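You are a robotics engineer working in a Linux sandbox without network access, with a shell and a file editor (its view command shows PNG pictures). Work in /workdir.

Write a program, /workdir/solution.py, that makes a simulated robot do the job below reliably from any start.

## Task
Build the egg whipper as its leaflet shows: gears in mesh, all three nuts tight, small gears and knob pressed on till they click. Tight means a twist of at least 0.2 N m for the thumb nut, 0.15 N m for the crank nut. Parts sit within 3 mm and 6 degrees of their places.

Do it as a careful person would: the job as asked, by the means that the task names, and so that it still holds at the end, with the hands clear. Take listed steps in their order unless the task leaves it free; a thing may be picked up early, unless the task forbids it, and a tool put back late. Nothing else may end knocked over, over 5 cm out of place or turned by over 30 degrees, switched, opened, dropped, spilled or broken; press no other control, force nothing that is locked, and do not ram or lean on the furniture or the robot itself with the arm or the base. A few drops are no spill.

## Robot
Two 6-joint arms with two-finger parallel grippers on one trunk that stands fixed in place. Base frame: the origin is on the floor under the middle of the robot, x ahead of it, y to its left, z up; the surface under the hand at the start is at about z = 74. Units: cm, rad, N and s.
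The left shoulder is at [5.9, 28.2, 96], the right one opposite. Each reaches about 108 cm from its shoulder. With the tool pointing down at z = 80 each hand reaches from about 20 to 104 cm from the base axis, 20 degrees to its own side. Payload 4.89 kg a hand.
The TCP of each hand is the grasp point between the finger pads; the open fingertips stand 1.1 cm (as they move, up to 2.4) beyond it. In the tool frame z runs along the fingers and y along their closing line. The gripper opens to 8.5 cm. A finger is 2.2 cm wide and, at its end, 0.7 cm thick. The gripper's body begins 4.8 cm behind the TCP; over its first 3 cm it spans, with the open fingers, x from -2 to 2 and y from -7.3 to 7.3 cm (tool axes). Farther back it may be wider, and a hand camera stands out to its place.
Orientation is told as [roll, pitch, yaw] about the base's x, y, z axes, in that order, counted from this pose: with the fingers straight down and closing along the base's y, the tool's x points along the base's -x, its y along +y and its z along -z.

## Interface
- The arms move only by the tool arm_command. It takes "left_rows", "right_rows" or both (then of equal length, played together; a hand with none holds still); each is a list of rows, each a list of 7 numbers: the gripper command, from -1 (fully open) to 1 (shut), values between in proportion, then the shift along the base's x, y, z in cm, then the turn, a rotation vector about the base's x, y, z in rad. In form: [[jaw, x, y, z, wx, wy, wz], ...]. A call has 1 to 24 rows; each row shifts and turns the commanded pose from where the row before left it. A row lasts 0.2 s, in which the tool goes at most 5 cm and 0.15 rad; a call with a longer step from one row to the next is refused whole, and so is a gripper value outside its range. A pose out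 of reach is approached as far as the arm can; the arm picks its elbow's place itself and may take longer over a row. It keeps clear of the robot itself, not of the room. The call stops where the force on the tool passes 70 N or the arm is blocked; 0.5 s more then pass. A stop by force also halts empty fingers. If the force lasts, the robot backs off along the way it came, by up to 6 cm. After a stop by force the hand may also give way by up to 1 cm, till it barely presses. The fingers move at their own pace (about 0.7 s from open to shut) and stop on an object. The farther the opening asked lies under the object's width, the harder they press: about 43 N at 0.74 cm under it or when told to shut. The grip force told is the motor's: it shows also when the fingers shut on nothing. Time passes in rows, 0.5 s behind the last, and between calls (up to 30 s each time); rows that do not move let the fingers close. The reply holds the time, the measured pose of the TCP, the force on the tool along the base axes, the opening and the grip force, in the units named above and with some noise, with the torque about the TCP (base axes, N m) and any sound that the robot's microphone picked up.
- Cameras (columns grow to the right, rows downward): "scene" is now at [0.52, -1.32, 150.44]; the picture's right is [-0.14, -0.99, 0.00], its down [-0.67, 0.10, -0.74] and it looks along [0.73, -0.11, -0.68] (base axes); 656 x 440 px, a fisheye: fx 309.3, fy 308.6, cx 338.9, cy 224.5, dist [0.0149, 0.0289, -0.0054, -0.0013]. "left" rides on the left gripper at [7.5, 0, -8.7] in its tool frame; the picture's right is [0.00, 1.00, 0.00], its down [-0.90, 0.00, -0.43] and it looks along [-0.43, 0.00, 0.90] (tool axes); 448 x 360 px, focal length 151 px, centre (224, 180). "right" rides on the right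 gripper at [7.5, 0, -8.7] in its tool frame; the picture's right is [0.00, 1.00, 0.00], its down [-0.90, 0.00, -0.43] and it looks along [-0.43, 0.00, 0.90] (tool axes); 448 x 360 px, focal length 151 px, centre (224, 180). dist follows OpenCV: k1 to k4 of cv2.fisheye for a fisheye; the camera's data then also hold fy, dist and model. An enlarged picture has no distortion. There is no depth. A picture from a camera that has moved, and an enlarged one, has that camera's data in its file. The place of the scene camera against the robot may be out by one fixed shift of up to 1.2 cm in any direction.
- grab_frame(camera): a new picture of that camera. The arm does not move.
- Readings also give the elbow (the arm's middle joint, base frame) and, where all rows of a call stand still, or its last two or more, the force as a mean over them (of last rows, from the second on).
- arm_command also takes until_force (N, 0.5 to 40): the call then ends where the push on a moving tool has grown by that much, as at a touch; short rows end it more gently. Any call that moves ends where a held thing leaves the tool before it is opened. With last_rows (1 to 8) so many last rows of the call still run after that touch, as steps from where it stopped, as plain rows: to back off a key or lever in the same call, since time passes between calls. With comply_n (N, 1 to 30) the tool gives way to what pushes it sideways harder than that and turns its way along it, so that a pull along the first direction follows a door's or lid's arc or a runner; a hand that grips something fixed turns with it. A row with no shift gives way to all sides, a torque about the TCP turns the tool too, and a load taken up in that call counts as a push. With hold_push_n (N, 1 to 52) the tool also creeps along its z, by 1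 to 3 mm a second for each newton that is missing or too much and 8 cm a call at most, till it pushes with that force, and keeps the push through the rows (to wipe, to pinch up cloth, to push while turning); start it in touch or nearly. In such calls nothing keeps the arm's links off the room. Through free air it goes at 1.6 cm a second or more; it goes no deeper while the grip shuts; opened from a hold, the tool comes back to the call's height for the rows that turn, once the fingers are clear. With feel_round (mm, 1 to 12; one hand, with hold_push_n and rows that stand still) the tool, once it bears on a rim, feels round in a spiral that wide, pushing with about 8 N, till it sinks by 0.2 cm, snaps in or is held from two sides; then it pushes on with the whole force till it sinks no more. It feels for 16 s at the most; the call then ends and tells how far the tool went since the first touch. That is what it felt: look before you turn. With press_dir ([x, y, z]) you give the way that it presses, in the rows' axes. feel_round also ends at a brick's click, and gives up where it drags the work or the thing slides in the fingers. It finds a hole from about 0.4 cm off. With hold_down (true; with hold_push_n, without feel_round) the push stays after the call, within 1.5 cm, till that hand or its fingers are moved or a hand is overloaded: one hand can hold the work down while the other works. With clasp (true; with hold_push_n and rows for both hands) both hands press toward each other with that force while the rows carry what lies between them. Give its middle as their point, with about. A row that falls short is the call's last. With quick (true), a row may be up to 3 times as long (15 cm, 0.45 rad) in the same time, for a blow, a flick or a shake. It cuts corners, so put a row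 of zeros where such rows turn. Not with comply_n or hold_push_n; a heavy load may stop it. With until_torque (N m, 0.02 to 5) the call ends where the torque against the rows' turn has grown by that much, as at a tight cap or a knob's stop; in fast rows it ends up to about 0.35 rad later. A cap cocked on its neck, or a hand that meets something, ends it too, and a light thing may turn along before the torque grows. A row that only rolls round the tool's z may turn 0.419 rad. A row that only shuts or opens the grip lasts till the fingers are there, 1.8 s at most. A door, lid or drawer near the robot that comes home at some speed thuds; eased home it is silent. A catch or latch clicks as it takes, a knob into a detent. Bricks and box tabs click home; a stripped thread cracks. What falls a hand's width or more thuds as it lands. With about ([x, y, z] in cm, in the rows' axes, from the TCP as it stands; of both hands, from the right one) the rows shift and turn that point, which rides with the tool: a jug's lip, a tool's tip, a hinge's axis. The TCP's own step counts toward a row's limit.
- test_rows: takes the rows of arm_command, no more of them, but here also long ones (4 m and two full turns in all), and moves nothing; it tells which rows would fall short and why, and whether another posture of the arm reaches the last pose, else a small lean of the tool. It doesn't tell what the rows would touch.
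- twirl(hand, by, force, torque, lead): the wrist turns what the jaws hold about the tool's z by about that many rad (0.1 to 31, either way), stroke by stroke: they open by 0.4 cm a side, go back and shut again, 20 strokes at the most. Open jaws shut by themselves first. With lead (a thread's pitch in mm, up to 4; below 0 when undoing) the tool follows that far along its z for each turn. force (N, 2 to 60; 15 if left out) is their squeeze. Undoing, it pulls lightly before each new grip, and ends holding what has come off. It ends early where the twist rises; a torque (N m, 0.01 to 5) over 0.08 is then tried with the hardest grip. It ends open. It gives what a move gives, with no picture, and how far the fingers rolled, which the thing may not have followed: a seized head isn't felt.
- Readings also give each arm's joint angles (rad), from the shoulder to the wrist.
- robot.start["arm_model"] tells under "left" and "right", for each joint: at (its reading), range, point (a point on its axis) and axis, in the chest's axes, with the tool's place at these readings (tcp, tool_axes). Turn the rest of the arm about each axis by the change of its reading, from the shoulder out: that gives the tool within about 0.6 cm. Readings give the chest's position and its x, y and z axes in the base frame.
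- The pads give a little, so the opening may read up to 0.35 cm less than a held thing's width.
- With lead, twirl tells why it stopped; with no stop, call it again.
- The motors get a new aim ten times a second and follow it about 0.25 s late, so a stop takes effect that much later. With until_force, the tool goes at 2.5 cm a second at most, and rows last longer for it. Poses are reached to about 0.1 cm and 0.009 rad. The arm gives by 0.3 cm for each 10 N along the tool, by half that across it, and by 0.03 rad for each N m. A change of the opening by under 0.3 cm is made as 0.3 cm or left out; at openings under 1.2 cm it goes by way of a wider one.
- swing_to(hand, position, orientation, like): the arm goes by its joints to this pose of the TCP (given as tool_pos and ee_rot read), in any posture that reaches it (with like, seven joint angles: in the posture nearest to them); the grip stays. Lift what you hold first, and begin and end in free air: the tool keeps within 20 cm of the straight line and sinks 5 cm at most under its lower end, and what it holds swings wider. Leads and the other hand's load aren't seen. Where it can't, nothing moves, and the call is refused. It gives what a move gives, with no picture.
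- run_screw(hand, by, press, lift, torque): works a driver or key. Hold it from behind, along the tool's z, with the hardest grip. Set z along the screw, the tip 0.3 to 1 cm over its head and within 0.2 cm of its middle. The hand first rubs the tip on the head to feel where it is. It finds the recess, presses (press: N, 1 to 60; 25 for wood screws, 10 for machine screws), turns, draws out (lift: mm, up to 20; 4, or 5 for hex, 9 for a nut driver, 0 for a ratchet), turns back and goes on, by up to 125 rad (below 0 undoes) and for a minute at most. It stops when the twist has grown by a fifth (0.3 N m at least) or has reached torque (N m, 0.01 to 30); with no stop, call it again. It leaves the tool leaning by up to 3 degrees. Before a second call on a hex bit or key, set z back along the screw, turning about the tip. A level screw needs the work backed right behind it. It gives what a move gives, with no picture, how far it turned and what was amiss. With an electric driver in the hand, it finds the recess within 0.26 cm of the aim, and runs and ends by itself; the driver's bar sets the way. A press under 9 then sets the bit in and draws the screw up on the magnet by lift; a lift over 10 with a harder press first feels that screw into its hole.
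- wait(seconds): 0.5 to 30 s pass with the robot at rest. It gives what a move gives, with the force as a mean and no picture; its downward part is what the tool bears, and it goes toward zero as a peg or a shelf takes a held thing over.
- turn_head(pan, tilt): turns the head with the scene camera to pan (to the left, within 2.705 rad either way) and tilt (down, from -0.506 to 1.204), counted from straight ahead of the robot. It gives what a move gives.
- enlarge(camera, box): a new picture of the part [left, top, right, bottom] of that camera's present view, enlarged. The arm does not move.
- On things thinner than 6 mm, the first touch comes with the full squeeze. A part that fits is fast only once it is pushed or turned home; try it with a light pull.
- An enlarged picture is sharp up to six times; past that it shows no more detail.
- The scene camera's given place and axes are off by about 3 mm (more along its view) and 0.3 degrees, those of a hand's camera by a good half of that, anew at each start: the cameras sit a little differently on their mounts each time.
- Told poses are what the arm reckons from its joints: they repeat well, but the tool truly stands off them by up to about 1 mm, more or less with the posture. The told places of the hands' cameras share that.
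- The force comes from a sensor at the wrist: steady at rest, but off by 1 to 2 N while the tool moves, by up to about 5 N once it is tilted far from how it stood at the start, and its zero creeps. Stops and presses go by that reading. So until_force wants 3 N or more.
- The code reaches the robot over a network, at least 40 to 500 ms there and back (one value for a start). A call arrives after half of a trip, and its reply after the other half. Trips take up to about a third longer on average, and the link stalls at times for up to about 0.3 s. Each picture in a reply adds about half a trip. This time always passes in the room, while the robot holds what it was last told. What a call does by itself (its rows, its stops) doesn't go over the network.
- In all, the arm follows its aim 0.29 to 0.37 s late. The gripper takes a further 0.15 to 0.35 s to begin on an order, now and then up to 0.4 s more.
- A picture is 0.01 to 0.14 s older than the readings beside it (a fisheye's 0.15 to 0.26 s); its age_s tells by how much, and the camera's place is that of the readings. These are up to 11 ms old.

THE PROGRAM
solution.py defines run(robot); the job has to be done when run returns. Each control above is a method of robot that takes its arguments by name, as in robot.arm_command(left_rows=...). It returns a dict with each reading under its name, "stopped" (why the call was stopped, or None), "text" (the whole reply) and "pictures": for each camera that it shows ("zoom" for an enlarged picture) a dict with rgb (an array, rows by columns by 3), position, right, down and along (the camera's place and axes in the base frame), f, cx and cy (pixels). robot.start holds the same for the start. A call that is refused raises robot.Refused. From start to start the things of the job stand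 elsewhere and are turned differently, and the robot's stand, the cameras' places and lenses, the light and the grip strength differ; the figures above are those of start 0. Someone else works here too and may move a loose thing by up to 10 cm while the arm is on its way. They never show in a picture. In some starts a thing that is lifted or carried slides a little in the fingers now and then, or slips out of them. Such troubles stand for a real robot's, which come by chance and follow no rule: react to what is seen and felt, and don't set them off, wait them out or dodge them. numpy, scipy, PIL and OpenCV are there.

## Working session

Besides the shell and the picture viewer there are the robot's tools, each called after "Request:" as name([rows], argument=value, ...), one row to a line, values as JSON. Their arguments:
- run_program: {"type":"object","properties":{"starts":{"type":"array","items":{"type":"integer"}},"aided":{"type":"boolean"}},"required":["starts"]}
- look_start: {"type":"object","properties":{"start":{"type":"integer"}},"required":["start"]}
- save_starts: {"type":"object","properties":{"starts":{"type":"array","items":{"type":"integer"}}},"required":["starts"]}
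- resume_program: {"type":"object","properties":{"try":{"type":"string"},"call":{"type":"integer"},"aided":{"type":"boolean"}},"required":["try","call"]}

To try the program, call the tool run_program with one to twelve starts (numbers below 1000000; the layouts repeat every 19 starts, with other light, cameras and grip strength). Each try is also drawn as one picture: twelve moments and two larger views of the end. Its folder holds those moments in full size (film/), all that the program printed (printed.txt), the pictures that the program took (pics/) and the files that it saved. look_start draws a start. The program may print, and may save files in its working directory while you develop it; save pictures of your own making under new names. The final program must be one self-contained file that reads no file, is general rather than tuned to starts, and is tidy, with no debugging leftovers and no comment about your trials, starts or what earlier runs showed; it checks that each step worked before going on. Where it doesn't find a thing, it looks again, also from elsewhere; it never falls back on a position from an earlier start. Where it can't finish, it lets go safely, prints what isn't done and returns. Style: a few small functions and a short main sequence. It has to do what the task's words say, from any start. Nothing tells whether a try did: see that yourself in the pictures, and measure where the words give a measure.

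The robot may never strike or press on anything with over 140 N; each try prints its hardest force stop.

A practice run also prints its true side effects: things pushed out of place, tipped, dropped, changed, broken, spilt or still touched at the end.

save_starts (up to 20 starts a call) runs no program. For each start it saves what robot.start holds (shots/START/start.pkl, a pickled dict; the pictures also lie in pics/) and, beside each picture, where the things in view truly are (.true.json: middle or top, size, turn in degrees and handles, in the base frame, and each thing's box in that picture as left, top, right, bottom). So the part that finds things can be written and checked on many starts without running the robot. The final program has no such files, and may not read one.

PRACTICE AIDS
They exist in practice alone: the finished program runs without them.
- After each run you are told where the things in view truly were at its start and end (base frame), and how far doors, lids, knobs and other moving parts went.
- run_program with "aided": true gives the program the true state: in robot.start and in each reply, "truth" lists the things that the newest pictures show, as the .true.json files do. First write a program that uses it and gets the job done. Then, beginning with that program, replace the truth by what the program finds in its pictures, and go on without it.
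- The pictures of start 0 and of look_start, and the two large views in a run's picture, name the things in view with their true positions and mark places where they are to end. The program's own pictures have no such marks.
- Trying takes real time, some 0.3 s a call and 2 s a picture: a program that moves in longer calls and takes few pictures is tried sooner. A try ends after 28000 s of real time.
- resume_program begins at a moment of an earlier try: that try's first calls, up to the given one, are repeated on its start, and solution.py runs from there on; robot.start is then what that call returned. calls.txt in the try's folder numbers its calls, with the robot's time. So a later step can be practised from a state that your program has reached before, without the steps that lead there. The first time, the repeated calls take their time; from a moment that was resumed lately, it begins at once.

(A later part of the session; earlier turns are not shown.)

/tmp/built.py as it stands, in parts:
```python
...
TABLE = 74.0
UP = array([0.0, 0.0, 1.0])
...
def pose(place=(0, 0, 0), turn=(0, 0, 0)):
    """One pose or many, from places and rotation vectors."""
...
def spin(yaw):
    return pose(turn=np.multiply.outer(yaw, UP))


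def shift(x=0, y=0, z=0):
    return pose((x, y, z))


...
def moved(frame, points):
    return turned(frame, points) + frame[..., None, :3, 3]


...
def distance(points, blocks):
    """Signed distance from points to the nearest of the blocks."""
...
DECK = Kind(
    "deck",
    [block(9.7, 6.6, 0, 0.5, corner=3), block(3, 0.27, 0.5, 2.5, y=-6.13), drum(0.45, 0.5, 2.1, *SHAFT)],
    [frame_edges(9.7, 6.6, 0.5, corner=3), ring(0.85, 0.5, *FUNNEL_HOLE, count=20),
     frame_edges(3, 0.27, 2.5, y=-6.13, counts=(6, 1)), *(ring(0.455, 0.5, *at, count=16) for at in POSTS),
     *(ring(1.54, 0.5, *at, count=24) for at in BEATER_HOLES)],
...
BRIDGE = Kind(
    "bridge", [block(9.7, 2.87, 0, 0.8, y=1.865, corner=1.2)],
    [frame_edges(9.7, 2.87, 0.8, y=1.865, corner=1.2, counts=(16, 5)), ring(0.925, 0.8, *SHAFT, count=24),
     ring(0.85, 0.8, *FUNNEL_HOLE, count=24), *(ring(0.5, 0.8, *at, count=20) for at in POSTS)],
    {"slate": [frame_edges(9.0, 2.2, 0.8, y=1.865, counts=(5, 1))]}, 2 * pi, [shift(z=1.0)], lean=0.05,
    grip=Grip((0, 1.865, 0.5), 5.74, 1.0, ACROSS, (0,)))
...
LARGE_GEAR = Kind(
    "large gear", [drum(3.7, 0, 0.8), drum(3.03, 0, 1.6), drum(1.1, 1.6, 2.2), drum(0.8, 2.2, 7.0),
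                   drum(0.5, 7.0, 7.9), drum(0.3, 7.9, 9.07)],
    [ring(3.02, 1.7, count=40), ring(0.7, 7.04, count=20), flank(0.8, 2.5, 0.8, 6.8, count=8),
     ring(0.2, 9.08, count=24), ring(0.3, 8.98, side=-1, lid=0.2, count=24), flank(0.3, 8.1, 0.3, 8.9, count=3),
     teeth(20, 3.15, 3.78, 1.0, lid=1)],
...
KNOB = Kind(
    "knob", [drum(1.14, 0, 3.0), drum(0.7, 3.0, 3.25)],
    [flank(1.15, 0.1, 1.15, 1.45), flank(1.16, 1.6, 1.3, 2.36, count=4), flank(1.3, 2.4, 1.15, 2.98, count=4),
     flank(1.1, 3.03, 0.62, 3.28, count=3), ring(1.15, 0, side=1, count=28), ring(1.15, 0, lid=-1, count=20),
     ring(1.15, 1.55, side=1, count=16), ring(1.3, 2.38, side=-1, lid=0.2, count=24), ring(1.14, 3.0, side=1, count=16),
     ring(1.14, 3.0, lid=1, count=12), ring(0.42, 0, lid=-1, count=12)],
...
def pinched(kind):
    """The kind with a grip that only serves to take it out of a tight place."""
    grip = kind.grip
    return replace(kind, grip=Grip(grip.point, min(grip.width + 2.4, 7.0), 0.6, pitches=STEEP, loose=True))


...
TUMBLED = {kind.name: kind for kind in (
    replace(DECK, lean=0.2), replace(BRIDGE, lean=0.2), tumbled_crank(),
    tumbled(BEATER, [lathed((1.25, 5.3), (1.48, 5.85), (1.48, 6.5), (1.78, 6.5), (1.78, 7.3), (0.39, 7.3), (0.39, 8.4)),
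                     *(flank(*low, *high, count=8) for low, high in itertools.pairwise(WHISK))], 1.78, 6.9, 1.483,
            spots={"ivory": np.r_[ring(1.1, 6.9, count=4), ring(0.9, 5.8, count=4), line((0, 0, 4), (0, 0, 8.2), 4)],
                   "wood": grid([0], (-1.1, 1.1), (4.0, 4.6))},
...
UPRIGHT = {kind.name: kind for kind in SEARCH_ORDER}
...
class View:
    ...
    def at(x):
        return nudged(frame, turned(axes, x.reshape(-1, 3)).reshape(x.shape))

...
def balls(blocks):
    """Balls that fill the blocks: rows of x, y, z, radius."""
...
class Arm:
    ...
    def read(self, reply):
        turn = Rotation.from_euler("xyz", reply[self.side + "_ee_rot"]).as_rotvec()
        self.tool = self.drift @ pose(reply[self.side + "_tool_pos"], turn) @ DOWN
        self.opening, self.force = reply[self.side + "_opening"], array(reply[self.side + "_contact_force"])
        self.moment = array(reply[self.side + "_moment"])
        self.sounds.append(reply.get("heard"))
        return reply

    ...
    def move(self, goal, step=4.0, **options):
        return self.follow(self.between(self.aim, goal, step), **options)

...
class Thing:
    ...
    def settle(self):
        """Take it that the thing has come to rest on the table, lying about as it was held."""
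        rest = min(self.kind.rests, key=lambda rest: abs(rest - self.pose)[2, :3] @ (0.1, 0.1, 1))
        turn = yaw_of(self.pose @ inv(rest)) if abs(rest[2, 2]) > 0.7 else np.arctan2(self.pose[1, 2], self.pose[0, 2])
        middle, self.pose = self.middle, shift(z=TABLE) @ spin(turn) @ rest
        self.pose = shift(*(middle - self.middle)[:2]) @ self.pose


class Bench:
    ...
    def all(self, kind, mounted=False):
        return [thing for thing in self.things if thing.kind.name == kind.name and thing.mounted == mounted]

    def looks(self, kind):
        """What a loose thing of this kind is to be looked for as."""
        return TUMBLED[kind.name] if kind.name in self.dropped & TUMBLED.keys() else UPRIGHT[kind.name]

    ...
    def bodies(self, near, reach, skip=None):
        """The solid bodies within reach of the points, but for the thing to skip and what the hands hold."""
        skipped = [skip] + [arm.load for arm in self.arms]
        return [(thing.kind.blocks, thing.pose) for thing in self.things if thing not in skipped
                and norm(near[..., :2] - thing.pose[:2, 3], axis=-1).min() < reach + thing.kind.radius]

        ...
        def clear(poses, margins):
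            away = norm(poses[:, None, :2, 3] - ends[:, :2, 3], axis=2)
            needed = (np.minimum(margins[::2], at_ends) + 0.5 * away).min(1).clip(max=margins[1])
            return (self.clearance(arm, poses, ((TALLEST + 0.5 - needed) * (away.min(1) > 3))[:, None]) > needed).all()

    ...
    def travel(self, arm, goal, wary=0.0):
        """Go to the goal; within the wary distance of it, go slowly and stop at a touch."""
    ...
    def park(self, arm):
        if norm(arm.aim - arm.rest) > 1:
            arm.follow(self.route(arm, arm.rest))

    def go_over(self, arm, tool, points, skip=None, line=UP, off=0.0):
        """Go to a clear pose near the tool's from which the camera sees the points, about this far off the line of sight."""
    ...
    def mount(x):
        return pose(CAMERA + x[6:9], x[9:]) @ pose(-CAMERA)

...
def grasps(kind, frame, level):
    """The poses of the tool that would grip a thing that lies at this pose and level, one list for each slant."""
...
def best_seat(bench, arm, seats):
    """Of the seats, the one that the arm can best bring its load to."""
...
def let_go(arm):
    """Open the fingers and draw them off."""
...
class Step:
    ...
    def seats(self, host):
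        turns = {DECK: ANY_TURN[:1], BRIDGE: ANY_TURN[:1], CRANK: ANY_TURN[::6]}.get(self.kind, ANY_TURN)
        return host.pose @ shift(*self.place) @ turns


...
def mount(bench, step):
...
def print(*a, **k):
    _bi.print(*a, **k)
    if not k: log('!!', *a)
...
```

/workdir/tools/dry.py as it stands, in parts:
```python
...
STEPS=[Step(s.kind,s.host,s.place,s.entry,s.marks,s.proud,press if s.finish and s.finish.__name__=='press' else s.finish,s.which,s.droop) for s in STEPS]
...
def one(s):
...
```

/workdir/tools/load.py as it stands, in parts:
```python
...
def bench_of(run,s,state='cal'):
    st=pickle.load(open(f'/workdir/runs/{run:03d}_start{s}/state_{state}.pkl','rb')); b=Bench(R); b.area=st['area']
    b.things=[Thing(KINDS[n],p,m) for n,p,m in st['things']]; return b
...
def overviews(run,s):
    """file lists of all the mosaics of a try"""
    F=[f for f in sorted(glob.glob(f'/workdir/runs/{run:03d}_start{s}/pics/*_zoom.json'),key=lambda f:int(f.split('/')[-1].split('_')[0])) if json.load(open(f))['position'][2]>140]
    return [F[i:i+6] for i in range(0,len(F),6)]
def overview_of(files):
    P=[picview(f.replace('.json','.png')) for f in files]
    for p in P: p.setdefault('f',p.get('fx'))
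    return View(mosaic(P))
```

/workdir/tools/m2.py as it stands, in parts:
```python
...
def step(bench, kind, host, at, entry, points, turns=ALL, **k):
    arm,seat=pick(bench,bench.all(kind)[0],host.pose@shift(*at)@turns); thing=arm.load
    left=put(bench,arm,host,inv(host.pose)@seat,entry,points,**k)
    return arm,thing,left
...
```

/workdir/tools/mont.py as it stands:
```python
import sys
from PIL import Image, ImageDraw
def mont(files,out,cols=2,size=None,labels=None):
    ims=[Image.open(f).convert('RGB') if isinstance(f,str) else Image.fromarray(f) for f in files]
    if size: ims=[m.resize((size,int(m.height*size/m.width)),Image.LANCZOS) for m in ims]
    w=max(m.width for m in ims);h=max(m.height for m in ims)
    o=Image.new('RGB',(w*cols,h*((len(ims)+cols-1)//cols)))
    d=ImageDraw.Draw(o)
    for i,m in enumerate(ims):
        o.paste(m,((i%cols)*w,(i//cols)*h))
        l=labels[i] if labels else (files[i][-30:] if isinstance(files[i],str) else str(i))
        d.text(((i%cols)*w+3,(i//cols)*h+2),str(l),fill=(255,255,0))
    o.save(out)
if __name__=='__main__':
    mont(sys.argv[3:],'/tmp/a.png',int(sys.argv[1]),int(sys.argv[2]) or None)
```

View /tmp/vv.png

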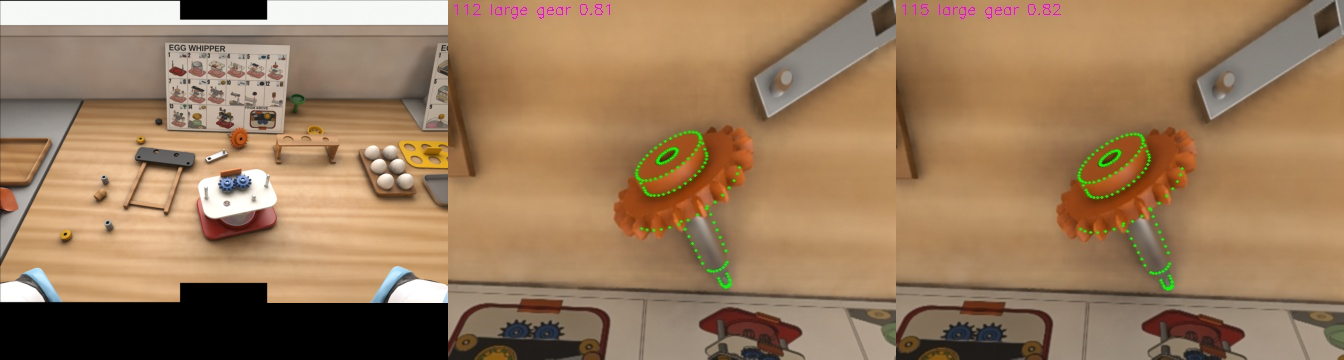

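```bash
cd /workdir; cat tools/dry.py; cat src/70_steps.py
```

```text
"""kinematic dry run of the whole program on the surveyed layouts (no vision, no physics)"""
exec(open('/workdir/tools/load.py').read())
import os,traceback
from multiprocessing import Pool
def things_of(s):
    f=f'/workdir/cache/things{s}.pkl'
    if not os.path.exists(f):
        d=saved(s); v=View(mosaic([d['scene',i] for i in (4,1,0,2,3,5)])); A=table_extent(v); out=[(t.kind.name,t.pose) for t in survey(v,A)]
        pickle.dump((out,A),open(f,'wb'))
    return pickle.load(open(f,'rb'))
class R:
    class Refused(Exception): pass
    start={s+k:v for s,p in(('left',[69,28,104]),('right',[54,-27,108])) for k,v in (('_tool_pos',p),('_ee_rot',[0,0,0]),('_opening',8.5),('_contact_force',[0,0,0]),('_moment',[0,0,0]))}
ROWS=[0]
def follow(s,poses,**o):
    path=np.r_[[s.aim],poses]; assert norm(np.diff(path[:,:3,3],axis=0),axis=1).max()<5.01 and norm(turn_of(path[1:]@inv(path[:-1])),axis=1).max()<.151
    if not s.reaches(path[-1],1): print('  unreachable',s.side,path[-1,:3,3])
    ROWS[0]+=len(poses); s.aim=s.tool=path[-1]; s.opening=(1-s.jaw)*4.25 if not s.load else s.load.kind.grip.width; return {'stopped':None}
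Arm.follow=follow; Arm.look=lambda *a:'view'; Arm.twirl=lambda s,*a,**k:{'stopped':'rose to the torque'}
def check_hold(arm,*a): arm.load.pose=arm.tool@arm.hold; arm.opening=arm.load.kind.grip.width
def refine(v,k,F,*a,**o): return F,1
def inspect(bench,arm,thing,tool):
    bench.go_over(arm, tool, thing.outline, thing); return 'view'
def turn_to_fit(*a): pass
def press(b,a,s): pass
STEPS=[Step(s.kind,s.host,s.place,s.entry,s.marks,s.proud,press if s.finish and s.finish.__name__=='press' else s.finish,s.which,s.droop) for s in STEPS]
def lower_into(arm,seat,step): arm.move(shift(z=max(step.proud,arm.short()))@seat@inv(arm.hold)); return True
def set_down(bench,arm,places):
    place=best_seat(bench,arm,places); bench.travel(arm,shift(z=2.0)@place@inv(arm.hold)); arm.move(place@inv(arm.hold)); NOTE.append('relay(%s %d,%d->%d,%d %s)'%(arm.load.kind.name,*P0[0],*place[:2,3],'up' if place[2,2]>.7 else 'lying')); let_go(arm)
_pick=pick; P0=[0]; NOTE=[]
def pick(bench,arm,thing,tool,v):
    P0[0]=thing.pose[:2,3]; NOTE.append('%s%s'%(arm.side[0],'' if tool[2,2]<-.98 else '%.0f'%np.degrees(np.arccos(-tool[2,2])))); _pick(bench,arm,thing,tool,v)
_route=Bench.route; _M=list(MARGINS)
def route(b,arm,goal):
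    for i,m in enumerate(_M):
        MARGINS[:]=[m]
        try: r=_route(b,arm,goal)
        except NoWay: continue
        if i>1: NOTE.append('<T%d>'%i)
        return r
    raise NoWay('no way')
Bench.route=route
def one(s):
    global overview
    cv2.setNumThreads(1); del NOTE[:]; t0=time.process_time(); ROWS[0]=0
    T,A=things_of(s); TS=pickle.load(open('/workdir/cache/truth_scene.pkl','rb'))[s]; b=Bench(R); b.area=A; b.first_view=None; t0=time.process_time()
    d=saved(s); V=View(mosaic([d['scene',i] for i in (4,1,0,2,3,5)]))
    def overview(b):
        for a in b.arms: b.park(a)
        return V
    for k in dict.fromkeys(SEARCH_ORDER):
        tr=[F for n,F,_ in TS if n==k.name]; de=[F for n,F in T if n==k.name]
        use=tr+[F for F in de if not any(norm((F-G)[:2,3])<4 for G in tr)]
        b.things+=[Thing(k,F,k is BASE) for F in use[:SEARCH_ORDER.count(k)]]
    for st in STEPS:
        if not b.all(st.kind): NOTE.append('NO '+st.kind.name); b.things.append(Thing(st.kind,shift(40,30,74)@st.kind.rests[0]))
        try: mount(b,st)
        except Trouble as e: NOTE.append('\n  TROUBLE %s at %s: %s'%(st.kind.name,b.all(st.kind)[0].pose[:3,3],e)); break
        except Exception: NOTE.append(traceback.format_exc()); break
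    return '%d cpu%.0f rows%d '%(s,time.process_time()-t0,ROWS[0])+' '.join(NOTE)
if __name__=='__main__':
    for r in Pool(2).imap(one,[int(a) for a in sys.argv[1:]] or range(19)): print(r,flush=True)
# ---------------------------------------------------------------- mounting a part

def remeasure(bench, view, part, spread, above=-1.0):
    """Measure a mounted part anew; a plate takes the whole assembly along. Returns whether it showed well."""
    frame, support = refine([view], part.kind, part.pose, spread, bench.hiding(part), above=above)
    if support > 0.5:
        shift_part(bench, part, frame)
    return support > 0.5


def shift_part(bench, part, frame):
    change = frame @ inv(part.pose)
    for thing in bench.things:
        if thing is part or thing.mounted and part.kind in PLATES:
            thing.pose = change @ thing.pose


def measure_assembly(bench, arm):
    """Measure where the whipper stands, by its topmost plate; returns whether it was about where it had been."""
    plate = next(thing for kind in PLATES for thing in bench.all(kind, mounted=True))
    kind, spread = plate.kind, (0.5, 0.5, 0.03, 0.002, 0.002, 0.06)
    if remeasure(bench, arm.look(plate.middle, kind.span), plate, spread):
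        return True
    view = arm.look(plate.middle, kind.span + 12)
    for _, frame in candidates(view, kind, square(plate.pose[:3, 3], 12), 1, [shift(z=plate.pose[2, 3] - TABLE)]):
        shift_part(bench, plate, shift(*frame[:2, 3], plate.pose[2, 3]) @ spin(yaw_of(frame)))
    return False


def sight(bench, arm, step, host):
    """Measure the assembly and then the host, from above the place where the load is to go."""
    for _ in range(3):
        seat = best_seat(bench, arm, step.seats(host))
        bench.go_over(arm, shift(z=step.entry) @ seat @ inv(arm.hold), moved(host.pose, step.marks))
        if measure_assembly(bench, arm):
            break
    else:
        raise Trouble("the whipper is not where it was")
    if host.kind is CRANK:
        turn_to_fit(arm.look(host.pose[:3, 3], CRANK.radius + 0.5), host, CRANK.edges, 0.3)
    points = moved(host.pose, step.marks)
    view = arm.look(points.mean(0), norm(points - points.mean(0), axis=1).max() + 1.2)
    spread = (0.25, 0.25, 0.03, 0.002, 0.002, 0.03 if host.kind is CRANK else 0.002)
    if not remeasure(bench, view, host, spread, step.marks[:, 2].min() - 2.5) and host.kind not in PLATES:
        raise Trouble(f"the {host.kind.name} does not show well")
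    if step.kind is CRANK:
        turn_to_fit(view, host, SQUARE_END, 0.04)


def turn_to_fit(view, thing, edges, blur):
    """Turn a thing about its own axis to where the edges fit the view best."""
    poses = thing.pose @ spin(np.arange(720) * pi / 360)
    thing.pose = poses[edge_score(view, edges, poses, blur).argmax()]


def meshed(bench, arm, seat):
    """The seat, turned so that a gear in the hand meets the gaps of its neighbour."""
    mates = bench.all(SMALL_GEAR, mounted=True)
    if arm.load.kind not in (SMALL_GEAR, LARGE_GEAR) or not mates:
        return seat
    mate, tooth = min(mates, key=lambda gear: norm((gear.pose - seat)[:2, 3])), arm.load.kind.period
    remeasure(bench, arm.look(mate.middle, 3), mate, (0.1, 0.1, 0.03, 0.002, 0.002, 0.27))
    bearing = np.arctan2(*(seat - mate.pose)[1::-1, 3])
    wanted = bearing + pi + tooth * (0.5 - (yaw_of(mate.pose) - bearing) / mate.kind.period)
    return seat @ spin(wrap(wanted - yaw_of(seat), tooth))


def line_up(arm, goal):
    """Bring the load to the goal by what the camera sees of it, in the smallest steps that the arm can make."""
    for attempt in range(5):
        check_hold(arm)
        turn = turn_of(goal @ inv(arm.load.pose))
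        turn = 0.009 * np.round(turn / 0.009) * (abs(turn) > 0.005 + 0.002 * attempt)
        target = nudged(arm.aim, np.r_[0, 0, 0, turn])
        way = (goal - target @ arm.hold)[:3, 3]
        way = 0.1 * np.round(way / 0.1) * (abs(way) > array([0.055, 0.055, 0.2]) + 0.005 * attempt)
        if not (way.any() or turn.any()):
            return
        arm.move(pose(way) @ target, 1.0)


def lower_into(arm, seat, step):
    """Lower the load into its seat; where it catches, push gently, then feel round. Returns whether it got there."""
    def height():
        return (arm.tool @ arm.hold - seat)[2, 3] - proud

    if arm.overreach() > 0.3:
        raise Trouble(f"the {step.kind.name} has ridden up in the fingers")
    proud = max(step.proud, arm.short())
    feel_down(arm, height(), 0.6, 6.0)
    for rows, feeling in ((14, {}), (2, {"feel_round": 3}), (2, {"feel_round": 3})):
        if height() > 0.3 and arm.holds():
            arm.follow([arm.aim] * rows, hold_push_n=8, press_dir=[0, 0, -1], **feeling)
    if not arm.holds():
        raise Trouble(f"the {step.kind.name} has left the fingers")
    if -0.5 < height() < 0.3:
        return True
    arm.lift(step.entry + 1 - proud - height(), 0.5)
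    return False


def insert(bench, arm, step, host):
    """Put the load into its seat on the host, and keep hold of it."""
    for _ in range(3):
        sight(bench, arm, step, host)
        seat = meshed(bench, arm, best_seat(bench, arm, step.seats(host)))
        above = shift(z=step.entry + 1) @ seat
        check_hold(arm)
        bench.travel(arm, above @ inv(arm.hold))
        line_up(arm, above)
        arm.sounds.clear()
        if lower_into(arm, seat, step):
            return
    raise Trouble(f"the {step.kind.name} does not go in")


def press(bench, arm, step):
    """Push the load on until it clicks."""
    for force in (30, 38):
        if "snap" not in arm.sounds:
            arm.lift(-1.8, 0.15, until_force=force)
    if "snap" not in arm.sounds:
        raise Trouble(f"the {arm.load.kind.name} does not click")


def screw(bench, arm, step, twist):
    """Run the nut in the fingers down its thread until it takes well over the twist; the hand follows it down."""
    seated, rolled = arm.aim[2, 3] + arm.overreach() - step.proud, 0.0
    for _ in range(6):
        reply = arm.twirl(31, torque=1.4 * twist, lead=THREAD_PITCH)
        rolled, why = rolled + reply.get("fingers rolled", 0), reply["stopped"] or ""
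        arm.open_to(step.kind.grip.width + 1.2)
        arm.lift(seated + step.proud * max(1 - rolled / THREAD_ROLL, 0) - arm.aim[2, 3])
        if "rose to the torque" in why or any(float(held) > 1.15 * twist for held in re.findall(r"([\d.]+) N m", why)):
            return
    bench.faults.append(f"the {step.kind.name} is not tight")


def tighten_thumb_nut(bench, arm, step):
    screw(bench, arm, step, 0.2)


def tighten_crank_nut(bench, arm, step):
    """The other hand stands in the crank's way while the nut is tightened; then the crank is turned as in the leaflet."""
    crank, other = bench.all(CRANK, mounted=True)[0], bench.other(arm)
    stop = pose((4.6, 0, 0.5), (0, pi / 3, 0)) @ spin(array(ACROSS)) @ DOWN @ shift(z=-fingertip(0))
    tools = (crank.pose @ ANY_TURN[2:-1, None] @ stop).reshape(-1, 4, 4)
    costs = awkwardness(bench, other, tools, 0) + awkwardness(bench, other, tools @ shift(z=-9), 0)
    costs += 0.1 * abs(tools[:, 1, 3] - 24 * tools[:, 1, 2] - other.shoulder[1])
    if not np.isfinite(costs.min()):
        raise Trouble("the other hand cannot reach the crank")
    tool, other.jaw = tools[costs.argmin()], 1.0
    bench.travel(other, tool @ shift(z=-9))
    other.move(tool, 1.5)
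    screw(bench, arm, step, 0.15)
    with suppress(Trouble):
        other.move(tool @ shift(z=-9), 1.5)
        bench.park(other)
        wanted = yaw_of(bench.all(BASE, mounted=True)[0].pose) + CRANK_BEARING
        crank.pose = crank.pose @ spin(wanted - yaw_of(crank.pose))
        turn_gears(bench, arm, (np.arctan2(*-tool[1::-1, 2]) + 0.35 - wanted - 0.1) % (2 * pi) + 0.1)


def turn_gears(bench, arm, angle):
    """Turn the gears by the crank nut; teeth that catch on each other are freed by a short turn back."""
    at_nut, meshing = arm.aim, True
    for _ in range(6):
        angle -= arm.twirl(angle if meshing else -0.4).get("fingers rolled", angle)
        arm.lift(3.0)
        meshing = in_mesh(bench, arm)
        bench.travel(arm, shift(z=3.0) @ at_nut)
        arm.move(at_nut)
        if meshing and angle < 0.6:
            break
    if not meshing:
        bench.faults.append("the gears are not in mesh")


def in_mesh(bench, arm):
    """Look at the small gears: one that stands tooth on tooth with its neighbour leans away from its place."""
    gears = bench.all(SMALL_GEAR, mounted=True)
    bench.go_over(arm, arm.aim, np.vstack([gear.outline for gear in gears]))
    measure_assembly(bench, arm)
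    for gear in gears:
        view = arm.look(gear.middle, SMALL_GEAR.span + 1)
        frame, support = refine([view], SMALL_GEAR, gear.pose, (0.3, 0.3, 0.3, 0.15, 0.15, 0.27), bench.hiding(gear))
        if support > 0.6 and norm((frame - gear.pose)[:2] @ (0, 0, SMALL_GEAR.height, 1)) > 0.42:
            return False
    return True


def confirm(bench, arm, thing, step, host):
    """See that the part, let go of, sits where it should; in doubt, measure the assembly and look again from above.

    For a part that has clicked or been tightened, that is proof enough.
    """
    spread = (0.2, 0.2, 0.3, 0.03, 0.03 + step.droop / 4, 0.03 + step.droop / 4)
    for in_doubt in (False, True):
        if in_doubt:
            bench.go_over(arm, arm.aim, thing.outline, thing)
            measure_assembly(bench, arm)
        seat = step.seats(host)[0]
        seat = seat if thing.kind in PLATES else seat @ spin(yaw_of(thing.pose) - yaw_of(seat))
        view = arm.look(thing.middle, thing.kind.span + 1)
        frame, support = refine([view], thing.kind, seat @ pose(turn=(0, step.droop, 0)), spread, bench.hiding(thing), axes=seat)
        if support > 0.55 and norm((frame - seat)[:3, 3]) < 0.45:
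            thing.pose, thing.mounted = seat, True
            shift_part(bench, thing, shift(*frame[:2, 3], seat[2, 3]) @ spin(yaw_of(frame)))
            return
    if not step.finish:
        raise Trouble(f"the {thing.kind.name} does not sit in its place")
    thing.pose, thing.mounted = seat, True


# ---------------------------------------------------------------- the leaflet's steps

@dataclass
class Step:
    kind: Kind
    host: Kind                   # what it goes on
    place: tuple                 # where it ends, in the host's frame
    entry: float                 # how far above that place it first meets the host
    marks: np.ndarray            # the points of the host that it has to find its way over or into
    proud: float = 0.0           # how far above its place it comes to rest by itself
    finish: object = None        # what takes it the rest of the way
    which: int = 0               # which of the hosts
    droop: float = 0.0           # how far it sags about its y until it is screwed down

    def seats(self, host):
        turns = {DECK: ANY_TURN[:1], BRIDGE: ANY_TURN[:1], CRANK: ANY_TURN[::6]}.get(self.kind, ANY_TURN)
        return host.pose @ shift(*self.place) @ turns


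def rim(radius, z, *places):
    return np.vstack([ring(radius, z, *at, count=8)[:, :3] for at in places or [(0, 0)]])


THREAD_PITCH = 1.25              # mm
THREAD_ROLL = 38.0               # about how far a nut turns from the end of its thread to its seat
CRANK_BEARING = 3.4              # on the base: over its foot, and away from the funnel
STEPS = [
    Step(BOWL, BASE, (0, 0, 1.6), 12.8, rim(6, 2.3)),
    Step(DECK, BASE, (0, 0, 9.2), 5.2, rim(0.35, 14.4, *POSTS)),
    *(Step(BEATER, DECK, (*at, -5.95), 6.5, rim(1.54, 0.5, at)) for at in BEATER_HOLES),
    *(Step(SMALL_GEAR, BEATER, (0, 0, 7.3), 1.2, rim(1.3, 7.4), 0.1, press, which) for which in (0, 1)),
    Step(LARGE_GEAR, DECK, (*SHAFT, 0.5), 2.4, np.r_[rim(0.4, 2.1, SHAFT), rim(0.8, 0.5, FUNNEL_HOLE)]),
    *(Step(SLEEVE, BASE, (*at, 9.7), 4.7, rim(0.35, 14.4, at)) for at in POSTS),
    Step(BRIDGE, BASE, (0, 0, 12.4), 6.4, rim(0.35, 14.4, *POSTS)),
    *(Step(THUMB_NUT, BASE, (*at, 13.2), 1.2, rim(0.35, 14.4, at), 0.77, tighten_thumb_nut) for at in POSTS),
    Step(CRANK, LARGE_GEAR, (0, 0, 7.04), 2.05, rim(0.6, 8.0), droop=0.2),
    Step(CRANK_NUT, LARGE_GEAR, (0, 0, 8.04), 1.05, rim(0.3, 9.1), 0.6, tighten_crank_nut),
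    Step(KNOB, CRANK, (*CRANK_PIN, 1.0), 1.45, rim(0.9, 2.45, CRANK_PIN), 0.1, press),
    Step(FUNNEL, BRIDGE, (*FUNNEL_HOLE, -3.5), 4.3, rim(0.85, 0.8, FUNNEL_HOLE)),
    Step(STRAINER, FUNNEL, (0, 0, 5.8), 0.9, rim(2.6, 6.7))]


def mount(bench, step):
    host = bench.all(step.host, mounted=True)[step.which]
    arm = fetch(bench, step.kind, step.seats(host), upright=bool(step.finish))
    insert(bench, arm, step, host)
    if step.finish:
        step.finish(bench, arm, step)
    confirm(bench, arm, let_go(arm), step, host)
    bench.tried.clear()


def persist(bench, action, *details):
    """Do the action; after trouble, free the hands and try again. Returns whether it was done."""
    for attempt in range(10):
        try:
            if attempt:
                free_hands(bench)
            action(bench, *details)
            return True
        except (Trouble, bench.robot.Refused) as trouble:
            print(f"Trouble: {trouble}.")
    return False


def withdraw(bench):
    """Let go of whatever is still held, on the table or on what lies below it, and take both arms away."""
    with suppress(Trouble, bench.robot.Refused):
        free_hands(bench)
    for arm in sorted(bench.arms, key=lambda arm: not arm.load):
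        with suppress(Trouble, bench.robot.Refused):
            if arm.load:
                feel_down(arm, arm.tool[2, 3] - TABLE)
                let_go(arm)
            bench.park(arm)


def run(robot):
    bench, to_do = Bench(robot), list(STEPS)
    if persist(bench, take_stock):
        while to_do and persist(bench, mount, to_do[0]):
            to_do.pop(0)
    withdraw(bench)
    faults = bench.faults + [f"the {step.kind.name} is not mounted" for step in to_do]
    print(f"Not done: {', '.join(faults)}." if faults else "The egg whipper is built.")
```

```bash
cd /workdir; for r in runs/03[458]_start*; do awk -v r=$(basename $r) '/^-- step/{k=$4" "$5} /^!! Trouble/{print r, k, substr($0,13,60)}' $r/log.txt; done | uniq -c | cut -c1-130
```

```text
      1 034_start91 small gear the right arm stopped: stopped in row 7 (right hand): the he
      1 034_start91 knob call the knob has ridden up in the fingers.
      1 034_start91 strainer call the strainer has ridden up in the fingers.
      1 034_start93 bowl call the bowl has moved.
      6 034_start94 large gear the right arm finds no clear way.
      1 034_start95 small gear the right arm stopped: stopped in row 11 (right hand): the h
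      2 034_start95 small gear the fingers met something beside the small gear.
      1 034_start95 small gear the right arm stopped: stopped in row 1 (right hand): the fo
      1 034_start95 small gear the fingers met something beside the small gear.
      1 034_start95 small gear the right arm stopped: stopped in row 5 (right hand): the he
      1 034_start97 thumb nut the thumb nut has moved.
      1 034_start97 thumb nut the left arm stopped: stopped in row 6 (left hand): the held
      1 034_start97 thumb nut the thumb nut cannot be gripped where it lies.
      1 034_start97 thumb nut the thumb nut has moved.
      1 034_start97 thumb nut the fingers met something beside the thumb nut.
      1 034_start97 thumb nut the thumb nut cannot be gripped where it lies.
      1 034_start97 thumb nut the thumb nut has moved.
      1 034_start97 thumb nut the fingers met something beside the thumb nut.
      1 034_start98 large gear the right arm stopped: stopped in row 5 (right hand): the he
      3 034_start98 large gear the fingers met something beside the large gear.
      2 034_start98 large gear the large gear has shifted in the fingers.
      1 034_start99 strainer call the strainer has moved.
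      1 035_start101 small gear the small gear has moved.
      1 035_start105 small gear the right arm stopped: stopped in row 12 (right hand): the h
      9 035_start105 small gear the small gear cannot be found.
      1 035_start107 crank call the right arm stopped: stopped in row 3 (right hand): the he
      1 035_start108 large gear the large gear has slid out of the grip.
      1 035_start108 knob call the knob has moved.
      9 035_start108 knob call the left arm stopped: stopped in row 1 (left hand): the forc
      1 035_start110 deck call the deck has moved.
      1 038_start114 large gear the right arm stopped: stopped in row 6 (right hand): the he
      9 038_start114 large gear the large gear cannot be gripped where it lies.
      1 038_start115 thumb nut the left arm stopped: stopped in row 3 (left hand): the held
      1 038_start115 crank nut the right arm stopped: stopped in row 5 (right hand): the he
      1 038_start117 small gear the right arm stopped: stopped in row 9 (right hand): the he
      1 038_start117 small gear the right arm stopped: stopped in row 24 (right hand): the h
      2 038_start117 knob call the right arm finds no clear way.
      1 038_start118 small gear the small gear is not in the fingers.
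```

```bash
cd /workdir; cat > tools/pst.py <<'E'
"""planning stress: pst.py N step[,step..] [runs]  random resting poses after a drop; dry fetch+insert"""
src=open('/workdir/tools/dry.py').read().split('def one(s)')[0]
exec(src)
from collections import Counter
def inspect(bench,arm,thing,tool):
    bench.go_over(arm, tool, thing.outline, thing)
    if thing.kind.name in bench.dropped: bench.go_over(arm, tool, thing.outline, thing, UP, 0.5)
    thing.kind=UPRIGHT[thing.kind.name] if thing.pose[2,2]>.7 else bench.looks(thing.kind); return 'view'
def set_down(bench,arm,places):
    place=best_seat(bench,arm,places); bench.travel(arm,shift(z=2.0)@place@inv(arm.hold),wary=4.5); arm.move(place@inv(arm.hold))
    NOTE.append('%s(%d,%d %.1f)'%('PINCH' if arm.load.kind.grip.loose else 'relay',*place[:2,3],place[2,2])); let_go(arm).settle()
def sightings(bench,kind): yield from bench.all(kind)[:1]
_V={}
def case(a):
    global overview
    run,s,k,seed=a; rng=np.random.default_rng([run,s,k,seed]); cv2.setNumThreads(1); del NOTE[:]; t0=time.process_time()
    try: b=bench_of(run,s,'s%02d'%(k-1) if k else 'cal')
    except FileNotFoundError: return None
    if (run,s) not in _V: _V.clear(); _V[run,s]=overview_of(overviews(run,s)[0])
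    def overview(b):
        for a in b.arms: b.park(a)
        return _V[run,s]
    st=STEPS[k]; 
    if not b.all(st.kind): return None
    t=b.all(st.kind)[0]; seat=st.seats(b.all(st.host,mounted=True)[st.which])[0]; b.dropped.add(st.kind.name); K=b.looks(st.kind); p0=t.middle
    for _ in range(200):
        share=rng.choice([0,rng.random()]); at=p0+share*(seat[:3,3]-p0)+rng.normal(0,5,3); i=rng.integers(len(K.rests))
        if st.kind is LARGE_GEAR: i=1
        F=shift(*at[:2],TABLE)@spin(rng.random()*2*pi)@K.rests[i]
        if st.kind in(DECK,BRIDGE): F[2,3]=TABLE
        if F[2,3]>TABLE+.5 and F[2,2]>.7: continue
        B=balls(K.blocks); P=moved(F,B[:,:3])
        if at[0]<b.area[1,0]-3 and at[0]>b.area[0,0]+3 and all((distance(moved(inv(G),P),bl)-B[:,3]).min()>-0.1 for bl,G in b.bodies(P,8,t)): break
    else: return None
    t.pose,t.kind=F,K; err=None
    for attempt in range(2):
        try: mount(b,st); err=None; break
        except Trouble as e:
            err=str(e); NOTE.append('!'+err[-20:])
            if any(a.load for a in b.arms): break
    near=sorted((float((distance(moved(inv(o.pose),P),o.kind.blocks)-B[:,3]).min()),o.kind.name) for o in b.things if o is not t)[:2]
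    return a,st.kind.name,err,'(%.0f,%.0f) rest%d'%(*F[:2,3],i),' '.join('%s %.1f'%(n,d) for d,n in near),' '.join(NOTE),time.process_time()-t0
if __name__=='__main__':
    N=int(sys.argv[1]); ks=[int(x) for x in sys.argv[2].split(',')]
    runs=[(38,s) for s in range(111,121)]+[(35,s) for s in range(101,111)]
    C=Counter(); T=0
    for r in Pool(2).imap(case,[(run,s,k,i) for run,s in runs for k in ks for i in range(N)],chunksize=N):
        if r:
            C[r[1],'n']+=1; C[r[1],'fail']+=bool(r[2]); C[r[1],'pinch']+='PINCH' in r[5]; T=max(T,r[6])
            if r[2]: print(*r[:2],*r[3:6],flush=True)
    print({n:(C[n,'n'],C[n,'fail'],C[n,'pinch']) for n,_ in C},'n/fail/pinch, max cpu',T)
E
export OMP_NUM_THREADS=1; time python3 tools/pst.py 6 6 2>&1 | cut -c1-170 | tail -50
```

```text
(35, 101, 6, 5) large gear (91,-12) rest1 leaflet 0.1 rack 8.8 !ripped where it lies !ripped where it lies
(35, 102, 6, 0) large gear (78,-2) rest1 leaflet 4.0 crank 6.7 !ripped where it lies !ripped where it lies
(35, 102, 6, 1) large gear (78,-3) rest1 leaflet 3.2 crank 6.8 !ripped where it lies !ripped where it lies
(35, 102, 6, 2) large gear (73,-11) rest1 rack 4.4 leaflet 5.6 !ripped where it lies !ripped where it lies
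(35, 102, 6, 3) large gear (72,-13) rest1 rack 3.5 base 4.4 !ripped where it lies !ripped where it lies
(35, 102, 6, 4) large gear (72,-14) rest1 rack 0.8 base 3.5 !ripped where it lies !ripped where it lies
(35, 102, 6, 5) large gear (75,-9) rest1 crank 4.8 leaflet 5.8 !ripped where it lies !ripped where it lies
(35, 103, 6, 0) large gear (84,7) rest1 base 2.3 leaflet 3.1 !ripped where it lies !ripped where it lies
(35, 103, 6, 1) large gear (86,5) rest1 leaflet 2.7 crank nut 3.2 !ripped where it lies !ripped where it lies
(35, 103, 6, 2) large gear (76,13) rest1 base 0.5 bridge 1.6 !ripped where it lies !ripped where it lies
(35, 103, 6, 3) large gear (88,14) rest1 bridge 1.7 base 2.9 !ripped where it lies !ripped where it lies
(35, 103, 6, 4) large gear (90,14) rest1 leaflet 1.1 bridge 4.3 !ripped where it lies !ripped where it lies
(35, 103, 6, 5) large gear (88,19) rest1 bridge 0.7 leaflet 2.4 !ripped where it lies !ripped where it lies
(35, 104, 6, 0) large gear (73,-5) rest1 leaflet 1.7 base 3.9 !ripped where it lies !ripped where it lies
(35, 104, 6, 1) large gear (72,-14) rest1 rack 2.2 base 2.3 !ripped where it lies !ripped where it lies
(35, 104, 6, 2) large gear (80,-3) rest1 leaflet 0.9 crank 3.9 !ripped where it lies !ripped where it lies
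(35, 104, 6, 3) large gear (75,-1) rest1 crank 3.2 base 3.6 !ripped where it lies !ripped where it lies
(35, 104, 6, 4) large gear (78,-11) rest1 leaflet 2.0 rack 5.0 !ripped where it lies !ripped where it lies
(35, 104, 6, 5) large gear (79,-13) rest1 leaflet 1.1 rack 2.4 !ripped where it lies !ripped where it lies
(35, 106, 6, 0) large gear (64,-19) rest1 rack 4.2 base 4.4 !ripped where it lies !ripped where it lies
(35, 106, 6, 1) large gear (66,-13) rest1 base 4.7 deck 6.0 !ripped where it lies !ripped where it lies
(35, 106, 6, 2) large gear (62,-8) rest1 base 0.6 bowl 2.0 !ripped where it lies !ripped where it lies
(35, 106, 6, 3) large gear (67,-16) rest1 rack 0.4 base 6.7 !ripped where it lies !ripped where it lies
(35, 106, 6, 4) large gear (65,-6) rest1 base 4.6 bowl 5.7 !ripped where it lies !ripped where it lies
(35, 106, 6, 5) large gear (61,-9) rest1 base 0.1 bowl 1.5 !ripped where it lies !ripped where it lies
(35, 107, 6, 0) large gear (60,-21) rest1 rack 3.4 base 3.8 !ripped where it lies !ripped where it lies
(35, 107, 6, 1) large gear (62,-33) rest1 rack 0.8 base 13.2 !ripped where it lies !ripped where it lies
(35, 107, 6, 2) large gear (70,-17) rest1 base 3.6 rack 7.3 !ripped where it lies !ripped where it lies
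(35, 107, 6, 3) large gear (61,-16) rest1 base 0.6 deck 4.4 !ripped where it lies !ripped where it lies
(35, 107, 6, 4) large gear (72,-19) rest1 rack 0.3 leaflet 7.2 !ripped where it lies !ripped where it lies
(35, 107, 6, 5) large gear (59,-28) rest1 rack 3.9 base 7.0 !ripped where it lies !ripped where it lies
(35, 108, 6, 0) large gear (74,-1) rest1 knob 2.3 base 5.3 !ripped where it lies !ripped where it lies
(35, 108, 6, 1) large gear (70,-1) rest1 knob 2.3 base 4.1 !ripped where it lies !ripped where it lies
(35, 108, 6, 2) large gear (70,-15) rest1 rack 3.0 base 3.3 !ripped where it lies !ripped where it lies
(35, 108, 6, 3) large gear (69,-3) rest1 base 3.1 knob 3.7 !ripped where it lies !ripped where it lies
(35, 108, 6, 4) large gear (68,-9) rest1 base 4.2 rack 4.5 !ripped where it lies !ripped where it lies
(35, 108, 6, 5) large gear (77,-7) rest1 knob 4.3 leaflet 5.1 !ripped where it lies !ripped where it lies
(35, 109, 6, 0) large gear (80,-9) rest1 base 1.9 bowl 4.2 !ripped where it lies !ripped where it lies
(35, 109, 6, 1) large gear (83,-2) rest1 base 1.3 leaflet 2.8 !ripped where it lies !ripped where it lies
(35, 109, 6, 2) large gear (81,-6) rest1 base 1.1 bowl 3.7 !ripped where it lies !ripped where it lies
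(35, 109, 6, 3) large gear (83,-14) rest1 leaflet 1.4 rack 3.5 !ripped where it lies !ripped where it lies
(35, 109, 6, 4) large gear (75,-14) rest1 base -0.0 deck 2.2 !ripped where it lies !ripped where it lies
(35, 109, 6, 5) large gear (84,-7) rest1 leaflet 0.6 base 6.2 !ripped where it lies !ripped where it lies
(35, 110, 6, 0) large gear (82,-7) rest1 knob 0.9 leaflet 3.8 !ripped where it lies !ripped where it lies
(35, 110, 6, 1) large gear (79,-5) rest1 knob 0.8 leaflet 3.5 !ripped where it lies !ripped where it lies
(35, 110, 6, 2) large gear (79,-11) rest1 knob 3.2 rack 5.4 !ripped where it lies !ripped where it lies
(35, 110, 6, 3) large gear (79,-2) rest1 knob 1.5 base 1.7 !ripped where it lies !ripped where it lies
(35, 110, 6, 4) large gear (81,-9) rest1 knob 1.9 base 3.7 !ripped where it lies !ripped where it lies
(35, 110, 6, 5) large gear (77,-15) rest1 rack 1.2 base 5.1 !ripped where it lies !ripped where it lies
{'large gear': (114, 114, 0)} n/fail/pinch, max cpu 12.461026616999987
real	9m11.974s
user	17m32.881s
sys	0m6.856s
```

```bash
cd /workdir; cat > /tmp/t1.py <<'E'
exec(open('/workdir/tools/load.py').read())
for name,K in list(TUMBLED.items())+[('knob',KNOB)]:
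  for i,rest in enumerate(K.rests):
    if rest[2,2]>.7: continue
    F=shift(60,-20,74)@rest
    print(name,i,'axis',F[:3,2],'point z %.2f'%(moved(F,array([K.grip.point]))[0][2]-74))
    for KK in (K,pinched(K)):
        out=[]
        for tools in grasps(KK,F,0):
            for t in tools[:1 if len(tools)>2 else 2]: out.append('%.0f/%.0f'%(np.degrees(np.arctan2(-t[0,2],-t[2,2])),np.degrees(np.arccos(-(inv(F)@t)[2,2]))))
        print('    ',sorted(set(out),key=lambda s:int(s.split('/')[0])))
E
python3 /tmp/t1.py | cut -c1-220
```

```text
crank 1 axis [1. 0. 0.] point z 0.98
     ['-61/151', '-49/139', '-39/129', '-32/122', '-17/107', '0/90', '-0/90', '17/73', '32/58', '39/51', '49/41', '61/29']
     ['-0/90', '0/90']
crank 2 axis [1. 0. 0.] point z 0.98
     ['-61/151', '-49/139', '-39/129', '-32/122', '-17/107', '0/90', '-0/90', '17/73', '32/58', '39/51', '49/41', '61/29']
     ['-0/90', '0/90']
crank 3 axis [-0.224  0.    -0.975] point z 1.33
     ['-0/139', '0/139', '0/118', '0/159', '0/146', '-0/167', '0/167', '-0/146', '-0/159', '-0/118', '-0/130', '0/130']
     ['-61/106', '-49/118', '-39/128', '-32/136', '-17/150', '0/167', '17/176', '32/161', '39/154', '49/144', '61/132']
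beater 2 axis [0.996 0.    0.088] point z 1.81
     ['-61/146', '-49/134', '-39/124', '-32/116', '-17/102', '-0/85', '0/85', '17/68', '32/53', '39/46', '49/36', '61/24']
     ['-61/146', '-49/134', '-39/124', '-32/116', '-17/102', '-0/85', '17/68', '32/53', '39/46', '49/36', '61/24']
small gear 1 axis [0.949 0.    0.315] point z 2.26
     ['-61/133', '-49/120', '-39/111', '-32/103', '-17/89', '-0/72', '0/72', '17/54', '32/40', '39/33', '49/23', '61/10']
     ['-61/133', '-49/120', '-39/111', '-32/103', '-17/89', '-0/72', '17/54', '32/40', '39/33', '49/23', '61/10']
small gear 2 axis [ 0.  0. -1.] point z 1.35
     ['-61/119', '-49/131', '-39/141', '-32/148', '-17/163', '0/180', '17/163', '32/148', '39/141', '49/131', '61/119']
     ['-61/119', '-49/131', '-39/141', '-32/148', '-17/163', '0/180', '17/163', '32/148', '39/141', '49/131', '61/119']
large gear 1 axis [ 0.909  0.    -0.416] point z 2.01
     ['-0/115', '0/115', '17/97', '32/83', '39/76', '49/66']
     ['-17/132', '0/115', '17/97', '31/84', '32/83', '38/77', '39/76', '48/67', '49/66', '60/55', '61/53']
sleeve 1 axis [1. 0. 0.] point z 0.88
     ['-61/151', '-49/139', '-39/129', '-32/122', '-17/107', '0/90', '-0/90', '17/73', '32/58', '39/51', '49/41', '61/29']
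     ['-61/151', '-49/139', '-39/129', '-32/122', '-17/107', '-0/90', '17/73', '32/58', '39/51', '49/41', '61/29']
thumb nut 1 axis [1. 0. 0.] point z 1.36
     ['-61/151', '-49/139', '-39/129', '-32/122', '-17/107', '0/90', '-0/90', '17/73', '32/58', '39/51', '49/41', '61/29']
     ['-61/151', '-49/139', '-39/129', '-32/122', '-17/107', '-0/90', '17/73', '32/58', '39/51', '49/41', '61/29']
thumb nut 2 axis [ 0.  0. -1.] point z 0.60
     ['-39/141', '-32/148', '-17/163', '0/180', '17/163', '32/148', '39/141']
     ['-39/141', '-32/148', '-17/163', '0/180', '17/163', '32/148', '39/141']
crank nut 1 axis [1. 0. 0.] point z 1.21
     ['-61/151', '-49/139', '-39/129', '-32/122', '-17/107', '0/90', '-0/90', '17/73', '32/58', '39/51', '49/41', '61/29']
     ['-61/151', '-49/139', '-39/129', '-32/122', '-17/107', '-0/90', '17/73', '32/58', '39/51', '49/41', '61/29']
crank nut 2 axis [ 0.  0. -1.] point z 0.76
     ['-61/119', '-49/131', '-39/141', '-32/148', '-17/163', '0/180', '17/163', '32/148', '39/141', '49/131', '61/119']
     ['-61/119', '-49/131', '-39/141', '-32/148', '-17/163', '0/180', '17/163', '32/148', '39/141', '49/131', '61/119']
funnel 2 axis [1. 0. 0.] point z 2.70
     ['-61/151', '-49/139', '-39/129', '-32/122', '-17/107', '0/90', '-0/90', '17/73', '32/58', '39/51', '49/41', '61/29']
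     ['-61/151', '-49/139', '-39/129', '-32/122', '-17/107', '-0/90', '17/73', '32/58', '39/51', '49/41', '61/29']
funnel 3 axis [0.932 0.    0.362] point z 2.72
     ['-61/130', '-49/117', '-39/108', '-32/100', '-17/86', '-0/69', '0/69', '17/52', '32/37', '39/30', '49/20', '61/7']
     ['-61/130', '-49/117', '-39/108', '-32/100', '-17/86', '-0/69', '17/52', '32/37', '39/30', '49/20', '61/7']
funnel 4 axis [ 0.  0. -1.] point z 0.53
     ['-32/148', '-17/163', '0/180', '17/163', '32/148']
     ['-32/148', '-17/163', '17/163', '32/148']
strainer 1 axis [1. 0. 0.] point z 2.71
     ['-61/151', '-49/139', '-39/129', '-32/122', '-17/107', '0/90', '-0/90', '17/73', '32/58', '39/51', '49/41', '61/29']
     ['-61/151', '-49/139', '-39/129', '-32/122', '-17/107', '-0/90', '17/73', '32/58', '39/51', '49/41', '61/29']
strainer 2 axis [ 0.  0. -1.] point z 0.53
     ['-32/148', '-17/163', '0/180', '17/163', '32/148']
     ['-32/148', '-17/163', '0/180', '17/163', '32/148']
knob 0 axis [0.998 0.    0.06 ] point z 1.29
     ['-61/148', '-49/135', '-39/126', '-32/118', '-17/104', '-0/87', '0/87', '17/69', '32/55', '39/48', '49/38', '61/25']
     ['-61/148', '-49/135', '-39/126', '-32/118', '-17/104', '-0/87', '17/69', '32/55', '39/48', '49/38', '61/25']
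```

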